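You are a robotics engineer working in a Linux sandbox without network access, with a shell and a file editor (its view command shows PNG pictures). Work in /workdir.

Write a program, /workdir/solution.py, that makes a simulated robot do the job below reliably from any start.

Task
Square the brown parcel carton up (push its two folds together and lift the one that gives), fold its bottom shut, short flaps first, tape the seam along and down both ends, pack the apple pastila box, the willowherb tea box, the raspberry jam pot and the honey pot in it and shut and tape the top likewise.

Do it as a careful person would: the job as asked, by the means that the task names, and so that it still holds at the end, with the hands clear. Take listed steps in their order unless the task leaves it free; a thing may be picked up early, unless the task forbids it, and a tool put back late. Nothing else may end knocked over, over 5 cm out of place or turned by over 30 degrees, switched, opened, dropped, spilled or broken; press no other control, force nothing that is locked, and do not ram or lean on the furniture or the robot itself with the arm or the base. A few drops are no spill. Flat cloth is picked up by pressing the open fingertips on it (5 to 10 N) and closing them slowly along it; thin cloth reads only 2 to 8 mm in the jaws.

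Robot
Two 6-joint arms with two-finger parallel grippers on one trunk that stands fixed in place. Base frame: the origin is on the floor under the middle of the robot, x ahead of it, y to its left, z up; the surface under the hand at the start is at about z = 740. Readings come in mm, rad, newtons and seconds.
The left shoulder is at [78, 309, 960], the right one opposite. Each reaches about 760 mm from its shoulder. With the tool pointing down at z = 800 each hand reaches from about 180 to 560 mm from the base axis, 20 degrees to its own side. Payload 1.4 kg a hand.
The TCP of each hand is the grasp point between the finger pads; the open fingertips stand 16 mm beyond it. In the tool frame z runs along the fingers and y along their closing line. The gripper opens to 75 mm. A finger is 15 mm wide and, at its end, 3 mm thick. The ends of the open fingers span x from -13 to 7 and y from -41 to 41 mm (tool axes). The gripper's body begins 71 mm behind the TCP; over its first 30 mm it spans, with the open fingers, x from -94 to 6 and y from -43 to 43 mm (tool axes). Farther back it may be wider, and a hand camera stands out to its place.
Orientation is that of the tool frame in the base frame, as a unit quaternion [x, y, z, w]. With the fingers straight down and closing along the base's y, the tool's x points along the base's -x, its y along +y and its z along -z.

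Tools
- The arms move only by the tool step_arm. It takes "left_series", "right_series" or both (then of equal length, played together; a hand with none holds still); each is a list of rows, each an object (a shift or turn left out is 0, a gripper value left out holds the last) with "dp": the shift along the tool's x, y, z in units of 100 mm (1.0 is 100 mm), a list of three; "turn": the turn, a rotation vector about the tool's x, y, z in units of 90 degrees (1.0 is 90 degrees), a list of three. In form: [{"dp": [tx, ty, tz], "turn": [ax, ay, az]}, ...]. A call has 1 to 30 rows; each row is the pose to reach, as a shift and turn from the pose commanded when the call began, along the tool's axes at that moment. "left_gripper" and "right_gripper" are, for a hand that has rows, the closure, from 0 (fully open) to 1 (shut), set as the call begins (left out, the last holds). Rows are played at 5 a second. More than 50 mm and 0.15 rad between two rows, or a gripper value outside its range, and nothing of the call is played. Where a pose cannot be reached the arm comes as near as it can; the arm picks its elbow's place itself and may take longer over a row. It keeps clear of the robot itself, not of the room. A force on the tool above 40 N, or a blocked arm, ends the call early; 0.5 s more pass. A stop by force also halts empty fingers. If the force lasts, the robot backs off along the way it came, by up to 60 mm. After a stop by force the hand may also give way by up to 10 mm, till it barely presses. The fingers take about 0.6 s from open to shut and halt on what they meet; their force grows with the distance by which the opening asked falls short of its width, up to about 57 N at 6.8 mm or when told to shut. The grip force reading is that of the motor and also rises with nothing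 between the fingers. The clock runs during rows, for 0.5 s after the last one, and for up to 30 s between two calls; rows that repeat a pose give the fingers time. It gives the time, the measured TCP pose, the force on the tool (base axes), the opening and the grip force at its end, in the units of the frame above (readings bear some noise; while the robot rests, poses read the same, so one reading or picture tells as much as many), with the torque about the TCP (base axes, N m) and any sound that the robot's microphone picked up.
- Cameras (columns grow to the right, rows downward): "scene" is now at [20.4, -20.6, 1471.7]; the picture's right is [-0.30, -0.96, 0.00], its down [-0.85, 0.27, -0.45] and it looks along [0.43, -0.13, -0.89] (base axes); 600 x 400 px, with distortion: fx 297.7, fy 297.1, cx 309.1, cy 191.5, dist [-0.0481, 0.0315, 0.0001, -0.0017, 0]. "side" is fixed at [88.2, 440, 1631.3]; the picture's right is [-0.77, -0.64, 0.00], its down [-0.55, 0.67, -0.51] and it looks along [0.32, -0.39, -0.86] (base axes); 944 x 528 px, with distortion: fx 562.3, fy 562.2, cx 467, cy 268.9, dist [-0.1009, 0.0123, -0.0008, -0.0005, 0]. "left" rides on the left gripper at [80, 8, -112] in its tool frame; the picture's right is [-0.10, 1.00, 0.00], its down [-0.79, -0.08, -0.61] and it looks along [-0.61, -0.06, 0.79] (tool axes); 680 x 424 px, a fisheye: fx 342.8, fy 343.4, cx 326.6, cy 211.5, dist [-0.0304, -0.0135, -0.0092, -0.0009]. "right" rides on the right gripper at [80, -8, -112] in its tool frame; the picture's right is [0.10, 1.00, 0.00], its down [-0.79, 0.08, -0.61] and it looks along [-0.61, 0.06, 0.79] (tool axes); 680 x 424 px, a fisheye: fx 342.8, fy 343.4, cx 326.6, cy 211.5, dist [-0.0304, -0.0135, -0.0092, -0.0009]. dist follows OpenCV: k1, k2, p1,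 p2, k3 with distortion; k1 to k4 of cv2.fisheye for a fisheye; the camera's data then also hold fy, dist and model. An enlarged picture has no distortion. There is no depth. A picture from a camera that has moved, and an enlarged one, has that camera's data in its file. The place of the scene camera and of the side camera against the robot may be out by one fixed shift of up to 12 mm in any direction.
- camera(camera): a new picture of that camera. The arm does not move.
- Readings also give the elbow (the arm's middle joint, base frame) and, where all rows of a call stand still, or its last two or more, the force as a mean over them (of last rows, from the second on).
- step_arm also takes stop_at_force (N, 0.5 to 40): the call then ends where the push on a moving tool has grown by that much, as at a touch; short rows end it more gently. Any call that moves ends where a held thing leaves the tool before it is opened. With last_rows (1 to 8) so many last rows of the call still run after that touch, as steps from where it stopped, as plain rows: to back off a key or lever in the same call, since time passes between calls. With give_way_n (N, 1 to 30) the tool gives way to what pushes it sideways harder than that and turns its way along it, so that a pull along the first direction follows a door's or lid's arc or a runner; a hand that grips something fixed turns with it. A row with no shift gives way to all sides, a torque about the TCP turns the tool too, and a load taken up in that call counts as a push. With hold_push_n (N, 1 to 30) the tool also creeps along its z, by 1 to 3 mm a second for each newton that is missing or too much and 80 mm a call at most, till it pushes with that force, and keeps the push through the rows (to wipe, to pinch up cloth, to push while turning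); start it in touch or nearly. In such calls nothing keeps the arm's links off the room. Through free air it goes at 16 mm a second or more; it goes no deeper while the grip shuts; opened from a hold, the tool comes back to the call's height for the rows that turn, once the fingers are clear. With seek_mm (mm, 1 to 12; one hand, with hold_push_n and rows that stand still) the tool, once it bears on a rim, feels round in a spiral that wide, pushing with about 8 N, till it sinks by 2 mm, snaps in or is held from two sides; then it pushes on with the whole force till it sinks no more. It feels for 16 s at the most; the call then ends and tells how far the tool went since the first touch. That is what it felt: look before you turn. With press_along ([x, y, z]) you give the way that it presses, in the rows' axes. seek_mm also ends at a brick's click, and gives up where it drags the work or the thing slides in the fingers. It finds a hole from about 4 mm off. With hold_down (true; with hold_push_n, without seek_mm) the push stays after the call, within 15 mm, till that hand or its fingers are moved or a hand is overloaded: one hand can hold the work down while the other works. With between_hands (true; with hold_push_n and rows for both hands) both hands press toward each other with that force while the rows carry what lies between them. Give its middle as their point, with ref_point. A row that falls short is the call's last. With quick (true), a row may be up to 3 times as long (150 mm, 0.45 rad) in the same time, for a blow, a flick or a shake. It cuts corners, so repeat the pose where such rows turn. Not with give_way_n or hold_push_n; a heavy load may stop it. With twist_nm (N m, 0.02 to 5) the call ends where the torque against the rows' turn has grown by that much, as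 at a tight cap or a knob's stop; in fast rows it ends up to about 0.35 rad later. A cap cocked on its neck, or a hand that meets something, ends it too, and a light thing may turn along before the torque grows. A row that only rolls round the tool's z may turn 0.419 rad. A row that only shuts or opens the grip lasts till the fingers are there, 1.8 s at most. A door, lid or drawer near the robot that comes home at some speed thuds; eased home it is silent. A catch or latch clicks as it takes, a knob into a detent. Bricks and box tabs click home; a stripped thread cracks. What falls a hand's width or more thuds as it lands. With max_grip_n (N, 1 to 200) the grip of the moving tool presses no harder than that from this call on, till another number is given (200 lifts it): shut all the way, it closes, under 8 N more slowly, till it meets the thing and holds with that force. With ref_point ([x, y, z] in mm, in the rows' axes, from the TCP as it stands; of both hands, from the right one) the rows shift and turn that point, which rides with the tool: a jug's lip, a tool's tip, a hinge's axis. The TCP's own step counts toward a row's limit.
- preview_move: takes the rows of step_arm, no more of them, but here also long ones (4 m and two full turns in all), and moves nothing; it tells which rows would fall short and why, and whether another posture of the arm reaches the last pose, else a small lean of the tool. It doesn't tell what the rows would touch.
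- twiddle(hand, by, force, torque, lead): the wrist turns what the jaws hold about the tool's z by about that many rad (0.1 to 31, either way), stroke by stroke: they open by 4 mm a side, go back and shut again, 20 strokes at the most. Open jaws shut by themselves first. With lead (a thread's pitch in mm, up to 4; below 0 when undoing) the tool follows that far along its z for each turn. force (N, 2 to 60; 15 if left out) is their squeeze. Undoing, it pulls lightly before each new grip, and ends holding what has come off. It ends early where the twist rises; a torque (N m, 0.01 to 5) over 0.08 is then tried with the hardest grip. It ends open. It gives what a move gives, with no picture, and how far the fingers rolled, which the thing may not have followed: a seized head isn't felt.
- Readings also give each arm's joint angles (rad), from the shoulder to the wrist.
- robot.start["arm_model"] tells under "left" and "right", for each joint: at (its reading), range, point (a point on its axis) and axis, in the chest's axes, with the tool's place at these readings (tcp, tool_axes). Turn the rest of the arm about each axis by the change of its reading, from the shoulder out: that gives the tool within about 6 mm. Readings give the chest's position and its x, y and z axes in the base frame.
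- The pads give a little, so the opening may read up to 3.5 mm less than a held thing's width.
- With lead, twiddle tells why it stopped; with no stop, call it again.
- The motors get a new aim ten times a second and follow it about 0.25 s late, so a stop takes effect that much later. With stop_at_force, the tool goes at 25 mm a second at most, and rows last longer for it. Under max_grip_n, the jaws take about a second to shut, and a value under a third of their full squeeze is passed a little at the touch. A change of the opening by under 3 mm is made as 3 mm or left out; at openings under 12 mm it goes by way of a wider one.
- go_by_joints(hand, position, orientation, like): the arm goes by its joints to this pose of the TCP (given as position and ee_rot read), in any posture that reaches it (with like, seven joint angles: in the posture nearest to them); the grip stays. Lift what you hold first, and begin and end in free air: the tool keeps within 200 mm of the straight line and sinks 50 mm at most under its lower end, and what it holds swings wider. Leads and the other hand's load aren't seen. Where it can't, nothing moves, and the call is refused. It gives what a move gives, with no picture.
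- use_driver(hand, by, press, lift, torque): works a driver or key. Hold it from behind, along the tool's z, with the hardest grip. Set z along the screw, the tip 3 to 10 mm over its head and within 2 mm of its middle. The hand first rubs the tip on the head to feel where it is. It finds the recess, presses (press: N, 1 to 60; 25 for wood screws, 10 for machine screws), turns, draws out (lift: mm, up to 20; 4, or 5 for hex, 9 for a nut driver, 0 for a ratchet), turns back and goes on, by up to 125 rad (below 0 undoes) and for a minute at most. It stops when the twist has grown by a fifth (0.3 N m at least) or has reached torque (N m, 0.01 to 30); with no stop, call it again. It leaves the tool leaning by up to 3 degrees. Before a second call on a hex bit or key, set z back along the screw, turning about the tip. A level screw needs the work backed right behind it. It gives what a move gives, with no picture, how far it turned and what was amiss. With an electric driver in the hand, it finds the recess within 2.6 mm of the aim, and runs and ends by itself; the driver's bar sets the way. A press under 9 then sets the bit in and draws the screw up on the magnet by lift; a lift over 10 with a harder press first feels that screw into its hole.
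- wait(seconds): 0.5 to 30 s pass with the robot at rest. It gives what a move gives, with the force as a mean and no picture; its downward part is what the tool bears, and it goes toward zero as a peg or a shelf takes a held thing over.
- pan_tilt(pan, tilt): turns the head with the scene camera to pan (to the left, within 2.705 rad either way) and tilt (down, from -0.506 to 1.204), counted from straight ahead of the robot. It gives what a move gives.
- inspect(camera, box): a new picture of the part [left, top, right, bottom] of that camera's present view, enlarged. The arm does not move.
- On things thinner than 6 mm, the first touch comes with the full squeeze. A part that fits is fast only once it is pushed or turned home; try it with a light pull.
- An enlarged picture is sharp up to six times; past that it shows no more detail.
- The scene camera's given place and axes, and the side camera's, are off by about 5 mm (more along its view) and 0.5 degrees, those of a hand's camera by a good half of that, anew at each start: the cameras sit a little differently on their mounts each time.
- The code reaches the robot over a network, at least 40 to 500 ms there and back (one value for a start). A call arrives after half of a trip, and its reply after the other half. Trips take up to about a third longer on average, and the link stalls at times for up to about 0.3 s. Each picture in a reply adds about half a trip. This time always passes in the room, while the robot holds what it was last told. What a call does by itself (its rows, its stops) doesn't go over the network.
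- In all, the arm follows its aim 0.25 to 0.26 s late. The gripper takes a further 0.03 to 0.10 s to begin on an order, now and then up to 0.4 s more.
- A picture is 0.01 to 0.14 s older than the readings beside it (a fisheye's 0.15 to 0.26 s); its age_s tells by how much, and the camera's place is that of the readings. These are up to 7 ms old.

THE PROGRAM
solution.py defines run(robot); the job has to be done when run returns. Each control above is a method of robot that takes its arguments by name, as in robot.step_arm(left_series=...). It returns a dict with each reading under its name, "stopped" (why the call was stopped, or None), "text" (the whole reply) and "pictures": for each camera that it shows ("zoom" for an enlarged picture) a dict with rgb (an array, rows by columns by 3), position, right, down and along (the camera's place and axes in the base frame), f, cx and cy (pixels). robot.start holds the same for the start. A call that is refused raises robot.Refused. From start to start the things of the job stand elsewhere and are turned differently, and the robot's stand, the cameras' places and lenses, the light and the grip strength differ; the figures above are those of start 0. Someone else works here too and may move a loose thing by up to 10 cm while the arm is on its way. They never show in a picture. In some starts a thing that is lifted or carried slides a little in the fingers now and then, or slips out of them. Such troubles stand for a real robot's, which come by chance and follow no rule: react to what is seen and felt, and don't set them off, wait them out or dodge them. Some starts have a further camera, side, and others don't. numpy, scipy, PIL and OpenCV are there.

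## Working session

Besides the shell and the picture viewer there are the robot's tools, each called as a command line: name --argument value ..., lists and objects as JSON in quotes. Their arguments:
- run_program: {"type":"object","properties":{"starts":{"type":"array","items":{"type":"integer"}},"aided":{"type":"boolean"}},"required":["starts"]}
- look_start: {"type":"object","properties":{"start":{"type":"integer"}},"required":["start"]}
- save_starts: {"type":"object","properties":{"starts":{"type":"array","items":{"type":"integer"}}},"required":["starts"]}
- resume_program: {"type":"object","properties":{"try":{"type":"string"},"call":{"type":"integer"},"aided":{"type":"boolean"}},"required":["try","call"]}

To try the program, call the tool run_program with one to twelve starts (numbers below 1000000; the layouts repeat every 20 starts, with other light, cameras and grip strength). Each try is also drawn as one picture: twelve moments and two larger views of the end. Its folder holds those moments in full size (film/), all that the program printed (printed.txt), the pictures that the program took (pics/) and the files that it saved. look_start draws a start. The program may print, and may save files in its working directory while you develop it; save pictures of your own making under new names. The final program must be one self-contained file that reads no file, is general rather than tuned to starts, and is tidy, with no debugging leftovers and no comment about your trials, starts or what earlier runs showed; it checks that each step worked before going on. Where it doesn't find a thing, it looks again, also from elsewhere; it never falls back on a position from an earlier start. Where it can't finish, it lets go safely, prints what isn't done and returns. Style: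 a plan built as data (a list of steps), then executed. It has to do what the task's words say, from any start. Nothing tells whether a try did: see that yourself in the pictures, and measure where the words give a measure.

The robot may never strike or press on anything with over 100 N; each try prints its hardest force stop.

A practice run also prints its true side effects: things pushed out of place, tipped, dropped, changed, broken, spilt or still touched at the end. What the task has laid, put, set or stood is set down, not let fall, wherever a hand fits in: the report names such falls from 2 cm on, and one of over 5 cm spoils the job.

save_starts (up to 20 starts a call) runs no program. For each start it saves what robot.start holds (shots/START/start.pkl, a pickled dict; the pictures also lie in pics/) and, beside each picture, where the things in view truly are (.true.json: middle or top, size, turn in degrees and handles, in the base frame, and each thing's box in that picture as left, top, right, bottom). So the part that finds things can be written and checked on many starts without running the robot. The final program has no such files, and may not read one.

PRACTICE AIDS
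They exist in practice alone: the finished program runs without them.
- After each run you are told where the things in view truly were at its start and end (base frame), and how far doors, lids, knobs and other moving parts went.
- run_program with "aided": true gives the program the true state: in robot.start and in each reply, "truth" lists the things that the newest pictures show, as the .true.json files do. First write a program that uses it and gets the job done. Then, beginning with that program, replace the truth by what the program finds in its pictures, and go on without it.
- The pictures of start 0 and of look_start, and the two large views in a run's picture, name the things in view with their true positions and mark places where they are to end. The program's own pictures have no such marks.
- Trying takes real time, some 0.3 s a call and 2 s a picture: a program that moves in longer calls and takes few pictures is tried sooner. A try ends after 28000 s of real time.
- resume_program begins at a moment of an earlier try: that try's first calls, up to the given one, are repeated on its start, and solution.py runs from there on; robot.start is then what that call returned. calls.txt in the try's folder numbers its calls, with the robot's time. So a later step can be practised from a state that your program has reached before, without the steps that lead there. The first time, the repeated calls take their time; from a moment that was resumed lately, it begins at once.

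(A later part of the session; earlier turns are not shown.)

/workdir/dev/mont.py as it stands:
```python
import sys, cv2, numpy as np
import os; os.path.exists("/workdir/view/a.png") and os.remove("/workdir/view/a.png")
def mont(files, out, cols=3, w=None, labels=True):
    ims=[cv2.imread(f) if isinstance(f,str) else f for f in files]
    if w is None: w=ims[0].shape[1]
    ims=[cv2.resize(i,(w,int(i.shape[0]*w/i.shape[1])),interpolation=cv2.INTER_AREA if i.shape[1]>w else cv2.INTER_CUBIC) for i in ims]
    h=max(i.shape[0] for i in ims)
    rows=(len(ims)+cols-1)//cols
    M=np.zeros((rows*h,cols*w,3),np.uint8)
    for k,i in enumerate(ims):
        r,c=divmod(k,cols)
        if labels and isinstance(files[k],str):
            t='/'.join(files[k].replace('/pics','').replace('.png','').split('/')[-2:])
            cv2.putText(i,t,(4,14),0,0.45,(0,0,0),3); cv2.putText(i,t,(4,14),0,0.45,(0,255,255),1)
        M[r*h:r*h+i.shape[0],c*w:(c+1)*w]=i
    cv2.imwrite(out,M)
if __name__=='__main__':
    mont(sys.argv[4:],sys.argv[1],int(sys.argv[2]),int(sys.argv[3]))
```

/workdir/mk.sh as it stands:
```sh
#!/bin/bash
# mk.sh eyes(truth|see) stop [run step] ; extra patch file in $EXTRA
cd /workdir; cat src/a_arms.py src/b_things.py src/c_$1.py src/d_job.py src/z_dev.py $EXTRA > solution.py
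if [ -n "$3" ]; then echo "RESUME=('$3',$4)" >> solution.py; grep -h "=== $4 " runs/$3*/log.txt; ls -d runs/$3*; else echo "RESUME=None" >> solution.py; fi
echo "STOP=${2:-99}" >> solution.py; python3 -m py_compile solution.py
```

```bash
cd /workdir && sed -n 330,600p src/d_job.py; cat src/z_dev.py
```

```text
    def neck(place, height=0.0):
        return Goal(place.at(*HANDLE_NECK) + Z * (GUN_HEIGHT + height), heading(place.yaw + 180, 90))

    job.park("left", "right")
    place = job.approach(job.see_gun(), job.see_gun, lambda at: {"right": neck(at, 100)}, jaws={"right": 62})
    arms.reach(right=neck(place, 30), step=20)
    arms.move(right=neck(place), step=15)
    arms.move(jaws={"right": 0}, hold=3, max_grip_n=200)
    check(17 < arms.opening("right") < 27, "the hand missed the tape gun's handle")
    job.gun_grasp = Goal(HANDLE_NECK, heading(180, 90))
    job.eyes.in_hand["right"] = placed(GUN_HULL, job.gun_grasp.inverse.p, job.gun_grasp.inverse.R)
    arms.move(right=gun_lying(job, place, 120), step=20)


def put_gun(job):
    arms = job.arms
    arms.swing(right=gun_taping(job, -260, 60))
    arms.swing(right=gun_lying(job, GUN_PLACE, 120))
    arms.move(right=gun_lying(job, GUN_PLACE, 20), step=20)
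    lying = gun_lying(job, GUN_PLACE, 0)
    arms.move(right=[lying, Goal(lying.p, lying.R)], step=8)
    arms.move(jaws={"right": 62}, hold=2)
    job.gun, job.gun_grasp, job.eyes.in_hand["right"] = Gun(GUN_PLACE), None, None
    arms.move(right=Goal(lying.p + Z * 110, lying.R))


def tape_seam(job):
    """While the left hand holds the flaps shut, roll the tape up the right end and along the seam."""
    arms, gun = job.arms, partial(gun_taping, job)

    def holder(y, z, force=0.0):
        x = FLAP * np.diff(np.sin(np.radians(job.carton.flaps[2:])))[0] / 2 * (z > 25)
        return tip_at(job.carton.at(x, y, z), from_end(job.carton.place, 1, 48)).pushing(-Z * force)

    arms.swing(left=holder(70, 85), right=gun(-260, 20), jaws={"left": 75})
    job.see_carton(False)
    arms.reach(left=holder(55, 65))
    arms.move(left=holder(55, 30, 1), step=10)
    arms.move(jaws={"left": 50}, hold=2)
    arms.move(left=[holder(55, 15, 7), holder(55, 0, 19)], step=8)
    check(abs(arms.pose("left").tip[2] - job.carton.at()[2]) < 8, "the long flaps are not held shut")
    job.see_carton(False, flaps=(90, 90, 90, 90))
    arms.reach(right=gun(-135, -55), step=20)
    dy = press_roller(job, -116, -55, 0, (4.3, 0))
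    roll(job, gun(dy - 116, -10, 0, (4.3, 0)))
    roll(job, gun(dy - 118, -8), gun(dy - 118, 16), gun(dy - 95, 18))
    dz = press_roller(job, dy - 92, 12, 0, (0, -4.5))
    roll(job, gun(dy - 45, dz + 12, 0, (0, -5)))
    arms.move(left=[holder(55, 10), holder(70, 70), holder(230, 70)], step=20)
    job.park("left")
    roll(job, gun(dy + 92, dz + 12, 0, (0, -5)))
    roll(job, gun(dy + 92, dz + 20))


def tape_left_end(job):
    """Tilt the gun over the edge, roll it down the wall and draw it away, which cuts the tape."""
    arms, gun = job.arms, partial(gun_taping, job)

    def holder(z, yaw=-70, pitch=47, y=35):
        return tip_at(job.carton.at(-12, y, z), heading(yaw, pitch, -58))

    over_the_gun = [tip_at(vec(500, 180, 1100), heading(-15, 30, -55)), holder(170, -56, 30, 15), holder(70, -64, 42, 20)]
    arms.move(right=[gun(100, 25, 45), gun(112, 22, 88), gun(128, 15, 88)], step=12)
    arms.reach(right=gun(126, -10, 88), step=10)
    arms.swing(left=over_the_gun[0], jaws={"left": 0})
    arms.move(left=over_the_gun[1:])
    arms.move(left=[holder(15), holder(1).pushing(vec(0, 1.5, -12))], step=15)
    dy = press_roller(job, 116, -10, 88, (-4.3, 0))
    roll(job, gun(dy + 116, -58, 88, (-4.3, 0)))
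    arms.move(right=gun(dy + 124, -58, 88), step=8)
    arms.move(left=[holder(15), *over_the_gun[::-1]], step=25)
    job.park("left")
    arms.move(right=[gun(150, -35, 60), gun(180, 0, 30), gun(180, 50)], step=15)
    arms.move(right=gun(-150, 70))


def check_tape(job):
    """See that tape lies all along the seam and down both ends."""
    job.park(*HANDS)
    place, carton = job.see_carton(), job.carton
    check(shows_tape(job.eyes.close_up(carton.at(), 140), carton, [(y, 0) for y in range(-90, 91, 10)]),
          "tape is missing along the seam")
    job.arms.swing(**by_end_walls(place, carton.at()[2] - TABLE + 15, 65, x=-35), hold=2)
    for hand, y in zip(HANDS, (104, -104)):
        check(shows_tape(job.eyes.from_hand(hand), carton, [(y, z) for z in (-12, -24, -36)]),
              f"tape is missing down the {hand} end")


def return_gun(job):
    job.park(*HANDS)
    shift_gun(job, job.gun_home)


def holding(good, foot, yaw, lean):
    """The left hand about a good that stands on its foot, both leaning alike."""
    return Goal(foot + leaning(lean) @ Z * good.grip_height, leaning(lean) @ heading(yaw, 90))


def pick_good(job, good):
    """Grip it gently from above, with the hand as upright as the arm's reach allows."""
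    arms = job.arms

    def grip(place, height=0.0):
        point = place.at(z=BOARD + good.grip_height + height)
        upright = heading(-20 if good.round else wrap(place.yaw, 180) - 90, 90)
        goals = [Goal(point, leaning(unit((SHOULDER["left"] - point)[:2]) * lean) @ upright) for lean in range(0, 40, 2)]
        return max(goals, key=lambda goal: min(room("left", [goal]), 0.1))

    job.park(*HANDS)
    place = job.approach(job.see_good(good), partial(job.see_good, good), lambda at: {"left": grip(at, 105)},
                         jaws={"left": good.size[0] + 22})
    arms.reach(left=grip(place, 42), step=20)
    arms.move(left=grip(place), step=12)
    arms.move(jaws={"left": 0}, hold=5, max_grip_n=good.squeeze)
    arms.move(left=grip(place, 100), step=15)
    check(abs(arms.opening("left") - good.size[0]) < 7, f"the {good.name} is not in the hand")


def pack_good(job, good):
    """Lower it into its corner of the carton, leaning so that the hand clears the flaps."""
    arms, place = job.arms, job.see_carton(False)

    def slot(height, inward=0.0, load=1):
        foot = place.at(*vec(*good.slot) * (1 - inward), 2 * CARD + height)
        goals = [holding(good, foot, place.yaw + good.hand_yaw, place.R[:2, :2] @ good.lean + lean * vec(-0.6, 0.8))
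                 for lean in range(0, 40, 2)]
        return max(goals, key=lambda goal: min(room("left", [goal]), 0.08)).pushing(Z * good.weight * load)

    arms.swing(left=holding(good, vec(370, 60, TABLE + 205), -45, (-16, 13)))
    arms.swing(left=slot(195, 0.4))
    arms.reach(left=slot(185, 0.4))
    arms.move(left=[slot(150, 0.35), slot(120, 0.25), slot(90, 0.1), slot(50), slot(15), slot(4, load=0)], step=12)
    check(abs(arms.opening("left") - good.size[0]) < 7, f"the {good.name} has slipped out of the hand")
    arms.move(jaws={"left": good.size[0] + 10}, hold=3)
    del job.goods[good.name]
    arms.move(left=[slot(*spot, load=0) for spot in ((40, 0), (80, 0.2), (120, 0.4), (185, 0.4))], step=20)


def by_end_walls(place, height, gap=0.0, force=0.0, x=0.0):
    """The shut fingertips of both hands on the end walls."""
    return {hand: tip_at(place.at(x, side * (105 + gap), height),
                         place.R @ turn(X, -37 * side) @ heading(0, 62)).pushing(place.R @ Y * -side * force)
            for hand, side in zip(HANDS, (1, -1))}


def take_by_end_walls(job, height, force, x=0.0):
    over = MIDDLE_HEIGHT[job.carton.end_up] + 130
    place = job.approach(job.carton.place, job.see_carton, lambda at: by_end_walls(at, over, 40),
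                         jaws={"left": 0, "right": 0})
    job.arms.reach(**by_end_walls(place, height, 16, x=x))
    job.arms.move(**by_end_walls(place, height, 0, 1, x), step=8)
    job.arms.move(**by_end_walls(place, height, 0, force, x), step=8)
    return place


def leave_end_walls(job, place, height):
    job.arms.move(**by_end_walls(place, height, 25), step=12)
    job.arms.move(**by_end_walls(place, 230, 50))


def tip_carton(job):
    """Lift it between two fingertips near its front, so that it swings onto its side."""
    arms, off_middle = job.arms, 46
    place = take_by_end_walls(job, 112, 6, -off_middle)
    arms.move(**by_end_walls(place, 180, 0, 6, 10), step=8, hold=5)
    for height in (150, MIDDLE_HEIGHT[""] + off_middle - 6):
        arms.move(**by_end_walls(LYING_PLACE, height, 0, 6, -9), step=8)
    leave_end_walls(job, LYING_PLACE, height)
    job.see_carton(place=LYING_PLACE, end_up="", corner=90, flaps=(0, 0, 0, 0), taped=True)


def stand_carton(job, end_up, to):
    """Take it by the upper one of its near flaps and turn that end up."""
    arms = job.arms

    def on_flap(place, tilt, height=0.0, radius=48):
        c, s = cos_sin(tilt)
        along, across = LONG_HINGE + radius, WIDTH / 2 + CARD / 2
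        point = place.at(across * s - along * c, 12,
                         (MIDDLE_HEIGHT[end_up] + along) * s + (MIDDLE_HEIGHT[""] + across) * c + height)
        return tip_at(point, from_end(place, 1, 66, min(90 - tilt, 72)))

    job.park("right")
    place = job.approach(job.carton.place, job.see_carton, lambda at: {"left": on_flap(at, 0, 100, 95)},
                         jaws={"left": 50})
    arms.reach(left=on_flap(place, 0, 2, 92), step=20)
    arms.move(left=on_flap(place, 0, 2), step=12)
    arms.move(left=on_flap(place, 18, 15), jaws={"left": 22}, step=12)
    arms.move(jaws={"left": 0}, hold=2, max_grip_n=200)
    arms.move(left=[on_flap(place, 40, 17), on_flap(FOLDING_PLACE, 70, 22), on_flap(to, 90, 23)], step=15)
    standing = on_flap(to, 90, 1)
    arms.move(left=standing, step=8)
    arms.move(jaws={"left": 30}, hold=2)
    arms.move(left=[standing.shifted(to.R @ vec(0, 25, 50)), standing.shifted(vec(-30, 130, 80))], step=20)
    job.see_carton(place=to, end_up=end_up)


def press_roller(job, y, z, tilt, push):
    """Press the roller on the carton, and give by how much that surface is off."""
    way, off = unit(vec(*push)), 0.0
    while abs(off) < 12:
        roll(job, gun_taping(job, *(vec(y, z) + off * way), tilt, push))
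        beyond = roller_off(job) @ way
        off += beyond
        if abs(beyond) < 4 or off * beyond <= 0:
            return off * way.sum()
    raise Trouble("the roller does not bear on the carton")


def leaning(lean):
    """The turn that makes an upright thing lean toward x and y by these angles."""
    return turn(Y, lean[0]) @ turn(X, -lean[1])


def roller_off(job):
    """By how much the roller is off its goal, along the carton's y and z."""
    roller = job.gun_grasp.inverse @ Goal(ROLLER, np.eye(3))
    return (job.carton.place.R.T @ ((job.arms.pose("right") @ roller).p - (job.arms.goal["right"] @ roller).p))[1:]


def roll(job, *goals):
    check(job.arms.move(right=list(goals), step=8) and np.abs(roller_off(job)).max() < 12,
          "the tape gun's roller is off its way")


PLAN = [
    ("look round", look_around),
    ("lay the tape gun ready", shift_gun, GUN_PLACE),
    ("slide the flat carton clear", slide_flat_carton),
    ("open the carton", open_carton),
    ("square it", set_corners),
    ("stand it bottom up", stand_carton, "bottom", FOLDING_PLACE),
    ("fold the left bottom flap", fold_left_flap),
    ("fold the right bottom flap", fold_right_flap),
    ("fold the far bottom flap", fold_long_flap, 1),
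    ("fold the near bottom flap", fold_long_flap, -1),
    ("set the carton straight", shift_carton, FOLDING_PLACE, 4),
    ("take the tape gun", take_gun),
    ("tape the bottom seam", tape_seam),
    ("tape down its left end", tape_left_end),
    ("put the tape gun down", put_gun),
    ("look at the bottom tape", check_tape),
    ("tip the carton on its side", tip_carton),
    ("stand it upright", stand_carton, "top", PACKING_PLACE),
    *[step for good in (PASTILA, HONEY, JAM, TEA)
      for step in (("pick up the " + good.name, pick_good, good), ("pack it", pack_good, good))],
    ("set the carton straight", shift_carton, FOLDING_PLACE, 12),
    ("fold the left top flap", fold_left_flap),
    ("fold the right top flap", fold_right_flap),
    ("fold the far top flap", fold_long_flap, 1),
    ("fold the near top flap", fold_long_flap, -1),
    ("set the carton straight", shift_carton, FOLDING_PLACE, 12),
    ("take the tape gun", take_gun),
    ("tape the top seam", tape_seam),
    ("tape down its left end", tape_left_end),
    ("put the tape gun down", put_gun),
    ("look at the top tape", check_tape),
    ("put the tape gun back", return_gun),
]


# ================================================================ DEV HARNESS
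import pickle, glob, json, os, traceback, time
np.set_printoptions(precision=1, suppress=True, linewidth=200)
def I(v): return '(' + ','.join(f'{round(float(np.nan_to_num(x, nan=-999)))}' for x in v) + ')'
def log(*a, **k):
    with open('log.txt', 'a') as f: f.write(' '.join(map(str, a)) + '\n')
print = log
def tstate(T, n):
    N = {k.replace('brown parcel carton', 'c'): t for k, t in T.items() if t['n'] == n}; o = ''
    if 'c' in N: c = N['c']; o += f"c{I(c['centre'])} y{c['yaw'] + 90:.0f} t{c['tilt']:.0f}"
    for k, t in sorted(N.items()):
        if 'now' in t and abs(t['now']) > 2.5 and abs(t['now'] - 90) > 0.7 and 'back wall' not in k and not ('right wall' in k and 'c left wall' in N): o += ' ' + ''.join(w[0] for w in k.split()[1:3]) + f"{t['now']:.0f}"
    return o
class Proxy:
    def __init__(s, robot):
        s.robot, s.start, s.Refused, s.n, s.T, s.calls, s.job = robot, robot.start, robot.Refused, 0, {}, [], None
        s.take(robot.start)
    def take(s, r):
        for t in r.get('truth', []): s.T[t['name']] = dict(t, n=s.n)
    def __getattr__(s, name):
        def call(**kw):
            r = getattr(s.robot, name)(**kw); s.n += 1; s.take(r)
            s.calls.append(dict({k: v for k, v in r.items() if k not in ('pictures', 'text')}, n=s.n, call=name))
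            for cam, p in r.get('pictures', {}).items():
                cv2.imwrite(f'v{s.n:03d}_{cam}.png', p['rgb'][..., ::-1]); s.calls[-1]['pic'] = {k: v for k, v in p.items() if k != 'rgb'}
            if name == 'step_arm':
                o = f'[{s.n}] ' + [f.name + ':' + str(f.lineno) for f in traceback.extract_stack() if f.name not in ('call', 'play', '<genexpr>', 'move', 'swing', 'reach')][-1]
                for h in HANDS:
                    if h + '_series' in kw:
                        m = s.job.arms.skew[h].true(Goal(vec(*r[h + '_position']), Rotation.from_quat(r[h + '_ee_rot']).as_matrix()))
                        o += f" {h[0].upper()}{I(m.tip)} e{I(m.tip - s.job.arms.goal[h].tip)} F{I(r[h + '_ft_force'])} o{r[h + '_opening']:.0f}"
                extra = [l[:130] for l in r['text'].split('\n') if 'out of reach' in l or l.startswith(('heard', 'stopped'))]
                log(o, '|', tstate(s.T, s.n), *extra)
            return r
        return call
_lead = Arms.lead
def lead(self, hand, goal):
    q, m = solve_joints(hand, goal)
    if m < 0 and getattr(lead, 'n', None) != self.robot.n: lead.n = self.robot.n; log(f'   !! reach {hand} {I(goal.p)} q{I(np.degrees(q))} {m:.2f}')
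    return _lead(self, hand, goal)
Arms.lead = lead
_find = Eyes.find
def find(self, thing, *a, **k):
    P = self.robot
    if getattr(P.robot, 'dry', False) is True: return P.robot.find(thing)
    FITS.clear(); f = _find(self, thing, *a, **k); q = ' '.join(f'{r[1][0]:.1f}/{r[2][0]:.2f}' for r in FITS)
    t = next((t for n, t in P.T.items() if n.endswith(thing.name)), None); o = ''
    if f and t:
        C = vec(*t['centre'])
        if thing.name == 'carton' and (f.end_up or f.taped): C = (C + P.T['brown parcel carton back wall']['centre']) / 2
        o = ' err' + I([f.place.x - C[0], f.place.y - C[1], wrap(f.place.yaw - t['yaw'], 90) * (len(f.turns) > 1)])
        if thing.name == 'carton': o += f' k{f.corner:.0f} f{I(f.flaps)}'
    log(f'[{P.n}] . see', thing.name, I((f.place.x, f.place.y, f.place.yaw)) + o if f else 'NONE', q); return f
Eyes.find = find; _fit = fit; FITS = []
def fit(*a, **k): FITS.append(_fit(*a, **k)); return FITS[-1]
class Saver(pickle.Pickler):
    def persistent_id(s, o):
        if isinstance(o, Proxy): return 'robot'
        if isinstance(o, type) and globals().get(o.__name__) is o and o.__module__ == __name__: return o.__name__
def run(robot):
    P = Proxy(robot); first = 0
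    if RESUME:
        class Loader(pickle.Unpickler):
            def persistent_load(s, k): return P if k == 'robot' else globals()[k]
        first = RESUME[1]; job, P.n, P.T = Loader(open(glob.glob(f'/workdir/runs/{RESUME[0]}*/ck{first}.pkl')[0], 'rb')).load()
        fresh = Job(P)
        for a, b in ((job, fresh), (job.arms, fresh.arms), (job.eyes, fresh.eyes)):
            for k, v in vars(b).items(): vars(a).setdefault(k, v)
    else: job = Job(P)
    P.job = job
    try:
        for i, (name, action, *args) in list(enumerate(PLAN)) + [(len(PLAN), ('end', None))]:
            if i < first: continue
            Saver(open(f'ck{i}.pkl', 'wb')).dump((job, P.n, P.T)); log(f'=== {i} @{P.n} {name} t={job.arms.reading["clock"]:.0f} cpu={time.process_time():.0f}')
            if action is None or i == STOP: break
            action(job, *args)
    except Trouble as e: log('TROUBLE', e)
    except Exception: log('CRASH', traceback.format_exc()[-900:])
    try: job.eyes.close_up(job.carton.place.at(z=90), 200); robot.pan_tilt(pan=2.6, tilt=-0.5)
    except Exception: pass
    pickle.dump(P.calls, open('calls.pkl', 'wb'))
```

```bash
cd /workdir && ./mk.sh see 99 && cat last.sh m.sh pic.sh && cat dev/rep.py | head -30
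```

```text
#!/bin/bash
# last.sh [k-th last run] [grep pattern]
cd /workdir; d=$(ls -d runs/* | sort -V | tail -${1:-1} | head -1); echo "#### $d"; grep -E "${2:-.}" $d/log.txt | cut -c1-${CUT:-300}
#!/bin/bash
cd /workdir; d=$(ls -d runs/* | sort -V | tail -${1:-1} | head -1); rm -f view/a.png; python3 dev/mont.py view/a.png ${3:-3} ${4:-440} $(ls $d/v*.png | tail -${2:-9})
#!/bin/bash
# pic.sh k cols width n1 n2 ... (call numbers; none = all zooms)
cd /workdir; d=$(ls -d runs/* | sort -V | tail -${1:-1} | head -1); c=$2; w=$3; shift 3
if [ $# = 0 ]; then f=$(ls $d/v*_zoom.png | tail -${N:-16}); else f=$(for n in "$@"; do ls $d/v$(printf %03d $n)_*.png; done); fi
rm -f view/a.png; python3 dev/mont.py view/a.png $c $w $f
"""rep.py FILE  < new text: replaces top-level defs/classes/assignments with the same names (append before PLAN if new)"""
import sys,re
f=sys.argv[1]; s=open(f).read(); new=sys.stdin.read()
def split(t):
    idx=[m.start() for m in re.finditer(r'^(?:@dataclass\n)?(?:def |class |PLAN = )',t,re.M)]
    return t[:idx[0]],[t[a:b] for a,b in zip(idx,idx[1:]+[len(t)])]
name=lambda b: re.search(r'^(?:def |class )(\w+)|^(PLAN)',b,re.M).group(0)
head,old=split(s); _,blocks=split(new); last=None
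for b in blocks:
    b=b.rstrip('\n')+'\n\n\n'; names=[name(o) for o in old]
    if name(b) in names: last=names.index(name(b)); old[last]=b
    else:
        last=last+1 if last is not None else names.index('PLAN') if 'PLAN' in names else len(old); old.insert(last,b)
for n in sys.argv[2:]: old=[o for o in old if name(o).split()[-1]!=n]
open(f,'w').write((head+''.join(o.rstrip('\n')+'\n\n\n' for o in old)).rstrip('\n')+'\n')
```

run_program --starts '[2,4,5]' --aided true

```text
start 2: the program ran to its end; ended at 915 s after 423 calls; force stops 0; side effects: none; picture: runs/071_start2/film.png
truly, at the start (base frame, mm): brown parcel carton middle [441.0, -173.0, 742.0], turned -102.0 degrees; apple pastila box middle [530.0, 130.0, 765.0], turned -86.0 degrees; brown parcel carton inside top [398.0, -164.0, 813.0], turned -102.0 degrees; willowherb tea box middle [613.0, 136.0, 783.0], turned -86.0 degrees; raspberry jam pot middle [439.0, 168.0, 785.0], turned -86.0 degrees; honey pot middle [445.0, 80.0, 785.0], turned -86.0 degrees; brown parcel carton left bottom flap middle [367.0, -127.0, 748.0], turned to 0.0 degrees (shut 90.0, open 0.0); brown parcel carton front bottom flap middle [357.0, -155.0, 742.0], turned to 0.0 degrees (shut 90.0, open 0.0); brown parcel carton back bottom flap middle [328.0, -292.0, 751.0], turned to 0.0 degrees (shut 90.0, open 0.0); brown parcel carton left wall middle [448.0, -144.0, 748.0], turned to 2.0 degrees (shut 90.0, open 0.0); brown parcel carton right bottom flap middle [326.0, -323.0, 744.0], turned to -0.0 degrees (shut 90.0, open 0.0); brown parcel carton back wall middle [412.0, -310.0, 751.0], turned to 178.0 degrees (shut 90.0, open 0.0); brown parcel carton right wall middle [406.0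, -340.0, 744.0], turned to 2.0 degrees (shut 90.0, open 0.0); brown parcel carton left top flap middle [528.0, -161.0, 748.0], turned to 0.0 degrees (shut 90.0, open 0.0); brown parcel carton front top flap middle [526.0, -191.0, 742.0], turned to 0.0 degrees (shut 90.0, open 0.0); parcel goods board middle [522.0, 129.0, 744.0], turned -86.0 degrees
truly, at the end (base frame, mm): brown parcel carton middle [496.0, -190.0, 792.0], turned -88.0 degrees; apple pastila box middle [452.0, -148.0, 765.0], turned -87.0 degrees; brown parcel carton inside top [424.0, -193.0, 748.0], turned -88.0 degrees; willowherb tea box middle [375.0, -133.0, 782.0], turned -87.0 degrees; raspberry jam pot middle [400.0, -254.0, 784.0], turned -65.0 degrees; honey pot middle [454.0, -249.0, 784.0], turned 119.0 degrees; red tape gun middle [451.0, -566.0, 769.0], turned -6.0 degrees; radio tuning knob middle [392.0, -802.0, 946.0], turned to 0.0 degrees (shut 0.0, open 270.0); radio volume knob middle [438.0, -802.0, 946.0], turned to 0.0 degrees (shut 0.0, open 270.0); brown parcel carton right wall middle [428.0, -295.0, 792.0], turned to 89.9 degrees (shut 90.0, open 0.0); brown parcel carton right top flap middle [427.0, -259.0, 839.0], turned to 90.0 degrees (shut 90.0, open 0.0); radio middle [490.0, -854.0, 986.0], turned -180.0 degrees; brown parcel carton right bottom flap middle [427.0, -259.0, 745.0], turned to 89.7 degrees (shut 90.0, open 0.0); brown parcel carton back top flap middle [388.0, -195.0, 843.0], turned to 90.3 degrees (shut 90.0, open 0.0); brown parcel carton back wall middle [353.0, -196.0, 792.0], turned to 90.1 degrees (shut 90.0, open 0.0); brown parcel carton front top flap middle [460.0, -192.0, 843.0], turned to 90.3 degrees (shut 90.0, open 0.0)
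truly, parts that move: brown parcel carton left bottom flap turns from 90 (shut) to 0 (open) degrees: 0 at the start, -0.4 to 104.3 on the way, 89.7 at the end; brown parcel carton front bottom flap turns from 90 (shut) to 0 (open) degrees: 0 at the start, -2.7 to 90.4 on the way, 90 at the end; brown parcel carton back bottom flap turns from 90 (shut) to 0 (open) degrees: 0 at the start, -3.8 to 90.3 on the way, 90 at the end; brown parcel carton left wall turns from 90 (shut) to 0 (open) degrees: 2 at the start, 2 to 135 on the way, 89.9 at the end; brown parcel carton right bottom flap turns from 90 (shut) to 0 (open) degrees: -0 at the start, -0 to 90 on the way, 89.7 at the end; brown parcel carton back wall turns from 90 (shut) to 0 (open) degrees: 178 at the start, 45 to 178 on the way, 90.1 at the end; brown parcel carton right wall turns from 90 (shut) to 0 (open) degrees: 2 at the start, 2 to 135 on the way, 89.9 at the end; brown parcel carton left top flap turns from 90 (shut) to 0 (open) degrees: 0 at the start, -0.8 to 104.7 on the way, 90 at the end

start 4: the program ran to its end; ended at 639 s after 289 calls; force stops 0; side effects: parcel honey was dropped, not set down; honey pot was let fall 7 cm into its place; picture: runs/071_start4/film.png
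truly, at the start (base frame, mm): brown parcel carton middle [437.0, -175.0, 742.0], turned -75.0 degrees; apple pastila box middle [500.0, 108.0, 765.0], turned -76.0 degrees; brown parcel carton inside top [394.0, -187.0, 813.0], turned -75.0 degrees; willowherb tea box middle [582.0, 128.0, 783.0], turned -76.0 degrees; raspberry jam pot middle [404.0, 130.0, 785.0], turned -76.0 degrees; honey pot middle [425.0, 44.0, 785.0], turned -76.0 degrees; brown parcel carton left bottom flap middle [349.0, -168.0, 748.0], turned to 0.0 degrees (shut 90.0, open 0.0); brown parcel carton front bottom flap middle [353.0, -198.0, 742.0], turned to 0.0 degrees (shut 90.0, open 0.0); brown parcel carton left wall middle [429.0, -146.0, 748.0], turned to 2.0 degrees (shut 90.0, open 0.0); brown parcel carton back bottom flap middle [391.0, -333.0, 751.0], turned to 0.0 degrees (shut 90.0, open 0.0); brown parcel carton back wall middle [474.0, -310.0, 751.0], turned to 178.0 degrees (shut 90.0, open 0.0); brown parcel carton left top flap middle [508.0, -124.0, 748.0], turned to 0.0 degrees (shut 90.0, open 0.0); brown parcel carton front top flap middle [520.0, -152.0, 742.0], turned to 0.0 degrees (shut 90.0, open 0.0); brown parcel carton back top flap middle [557.0, -287.0, 751.0], turned to 0.0 degrees (shut 90.0, open 0.0); parcel goods board middle [492.0, 106.0, 744.0], turned -76.0 degrees
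truly, at the end (base frame, mm): brown parcel carton middle [384.0, -83.0, 792.0], turned -66.0 degrees; apple pastila box middle [332.0, -58.0, 765.0], turned -65.0 degrees; brown parcel carton inside top [319.0, -112.0, 748.0], turned -66.0 degrees; willowherb tea box middle [620.0, 134.0, 783.0], turned -74.0 degrees; raspberry jam pot middle [318.0, -182.0, 784.0], turned -32.0 degrees; honey pot middle [365.0, -149.0, 784.0], turned 150.0 degrees; parcel goods board middle [495.0, 106.0, 744.0], turned -76.0 degrees; parcel leaflet middle [825.0, 63.0, 873.0], turned -88.0 degrees; brown parcel carton front top flap middle [384.0, -83.0, 879.0], turned to 0.7 degrees (shut 90.0, open 0.0); radio tuning knob middle [391.0, -803.0, 946.0], turned to 0.0 degrees (shut 0.0, open 270.0); red tape gun middle [424.0, -614.0, 769.0], turned 38.0 degrees; brown parcel carton left top flap middle [277.0, -20.0, 875.0], turned to 0.8 degrees (shut 90.0, open 0.0); radio volume knob middle [438.0, -803.0, 946.0], turned to 0.0 degrees (shut 0.0, open 270.0); brown parcel carton front bottom flap middle [352.0, -98.0, 742.0], turned to 90.2 degrees (shut 90.0, open 0.0); brown parcel carton left wall middle [277.0, -19.0, 792.0], turned to 90.0 degrees (shut 90.0, open 0.0); brown parcel carton left bottom flap middle [292.0, -52.0, 746.0], turned to 89.9 degrees (shut 90.0, open 0.0)
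truly, parts that move: brown parcel carton left bottom flap turns from 90 (shut) to 0 (open) degrees: 0 at the start, 0 to 103.8 on the way, 89.9 at the end; brown parcel carton front bottom flap turns from 90 (shut) to 0 (open) degrees: 0 at the start, -2.6 to 90.3 on the way, 90.2 at the end; brown parcel carton left wall turns from 90 (shut) to 0 (open) degrees: 2 at the start, 2 to 135 on the way, 90 at the end; brown parcel carton back bottom flap turns from 90 (shut) to 0 (open) degrees: 0 at the start, -4.2 to 90.3 on the way, 90.2 at the end; brown parcel carton back wall turns from 90 (shut) to 0 (open) degrees: 178 at the start, 45 to 178 on the way, 90 at the end; brown parcel carton left top flap turns from 90 (shut) to 0 (open) degrees: 0 at the start, 0 to 2.5 on the way, 0.8 at the end; brown parcel carton front top flap turns from 90 (shut) to 0 (open) degrees: 0 at the start, -2.5 to 2.3 on the way, 0.7 at the end; brown parcel carton back top flap turns from 90 (shut) to 0 (open) degrees: 0 at the start, -0.3 to 17.3 on the way, 5.1 at the end

start 5: the program ran to its end; ended at 848 s after 378 calls; force stops 1, the hardest at 64 N; side effects: none; picture: runs/071_start5/film.png
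truly, at the start (base frame, mm): brown parcel carton middle [449.0, -179.0, 742.0], turned -75.0 degrees; apple pastila box middle [529.0, 120.0, 765.0], turned -107.0 degrees; brown parcel carton inside top [406.0, -191.0, 813.0], turned -75.0 degrees; willowherb tea box middle [609.0, 95.0, 783.0], turned -107.0 degrees; raspberry jam pot middle [458.0, 188.0, 785.0], turned -107.0 degrees; honey pot middle [432.0, 104.0, 785.0], turned -107.0 degrees; brown parcel carton left bottom flap middle [362.0, -172.0, 748.0], turned to 0.0 degrees (shut 90.0, open 0.0); brown parcel carton front bottom flap middle [366.0, -202.0, 742.0], turned to 0.0 degrees (shut 90.0, open 0.0); brown parcel carton left wall middle [441.0, -150.0, 748.0], turned to 2.0 degrees (shut 90.0, open 0.0); brown parcel carton back bottom flap middle [403.0, -337.0, 751.0], turned to 0.0 degrees (shut 90.0, open 0.0); brown parcel carton left top flap middle [521.0, -128.0, 748.0], turned to 0.0 degrees (shut 90.0, open 0.0); brown parcel carton back wall middle [487.0, -314.0, 751.0], turned to 178.0 degrees (shut 90.0, open 0.0); brown parcel carton front top flap middle [533.0, -156.0, 742.0], turned to 0.0 degrees (shut 90.0, open 0.0); brown parcel carton back top flap middle [570.0, -291.0, 751.0], turned to 0.0 degrees (shut 90.0, open 0.0)
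truly, at the end (base frame, mm): brown parcel carton middle [467.0, -157.0, 792.0], turned -134.0 degrees; apple pastila box middle [468.0, -109.0, 765.0], turned -134.0 degrees; brown parcel carton inside top [415.0, -107.0, 748.0], turned -134.0 degrees; willowherb tea box middle [414.0, -43.0, 782.0], turned -133.0 degrees; raspberry jam pot middle [332.0, -138.0, 784.0], turned -140.0 degrees; honey pot middle [382.0, -179.0, 784.0], turned 43.0 degrees; red tape gun middle [424.0, -616.0, 769.0], turned 38.0 degrees; radio volume knob middle [438.0, -803.0, 946.0], turned to 0.0 degrees (shut 0.0, open 270.0); radio middle [490.0, -854.0, 986.0], turned 180.0 degrees; brown parcel carton right top flap middle [343.0, -183.0, 875.0], turned to 1.3 degrees (shut 90.0, open 0.0); brown parcel carton right wall middle [342.0, -184.0, 792.0], turned to 87.2 degrees (shut 90.0, open 0.0)
truly, parts that move: brown parcel carton left bottom flap turns from 90 (shut) to 0 (open) degrees: 0 at the start, 0 to 101.4 on the way, 89.7 at the end; brown parcel carton front bottom flap turns from 90 (shut) to 0 (open) degrees: 0 at the start, -2.4 to 90.3 on the way, 90 at the end; brown parcel carton left wall turns from 90 (shut) to 0 (open) degrees: 2 at the start, 2 to 135 on the way, 87.2 at the end; brown parcel carton back bottom flap turns from 90 (shut) to 0 (open) degrees: 0 at the start, -4 to 90.3 on the way, 90 at the end; brown parcel carton left top flap turns from 90 (shut) to 0 (open) degrees: 0 at the start, -16 to 2.8 on the way, -1.3 at the end; brown parcel carton back wall turns from 90 (shut) to 0 (open) degrees: 178 at the start, 45 to 178 on the way, 92.8 at the end; brown parcel carton front top flap turns from 90 (shut) to 0 (open) degrees: 0 at the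 start, -1.8 to 2.9 on the way, 1.3 at the end; brown parcel carton back top flap turns from 90 (shut) to 0 (open) degrees: 0 at the start, -0.3 to 16.9 on the way, 3.7 at the end
```

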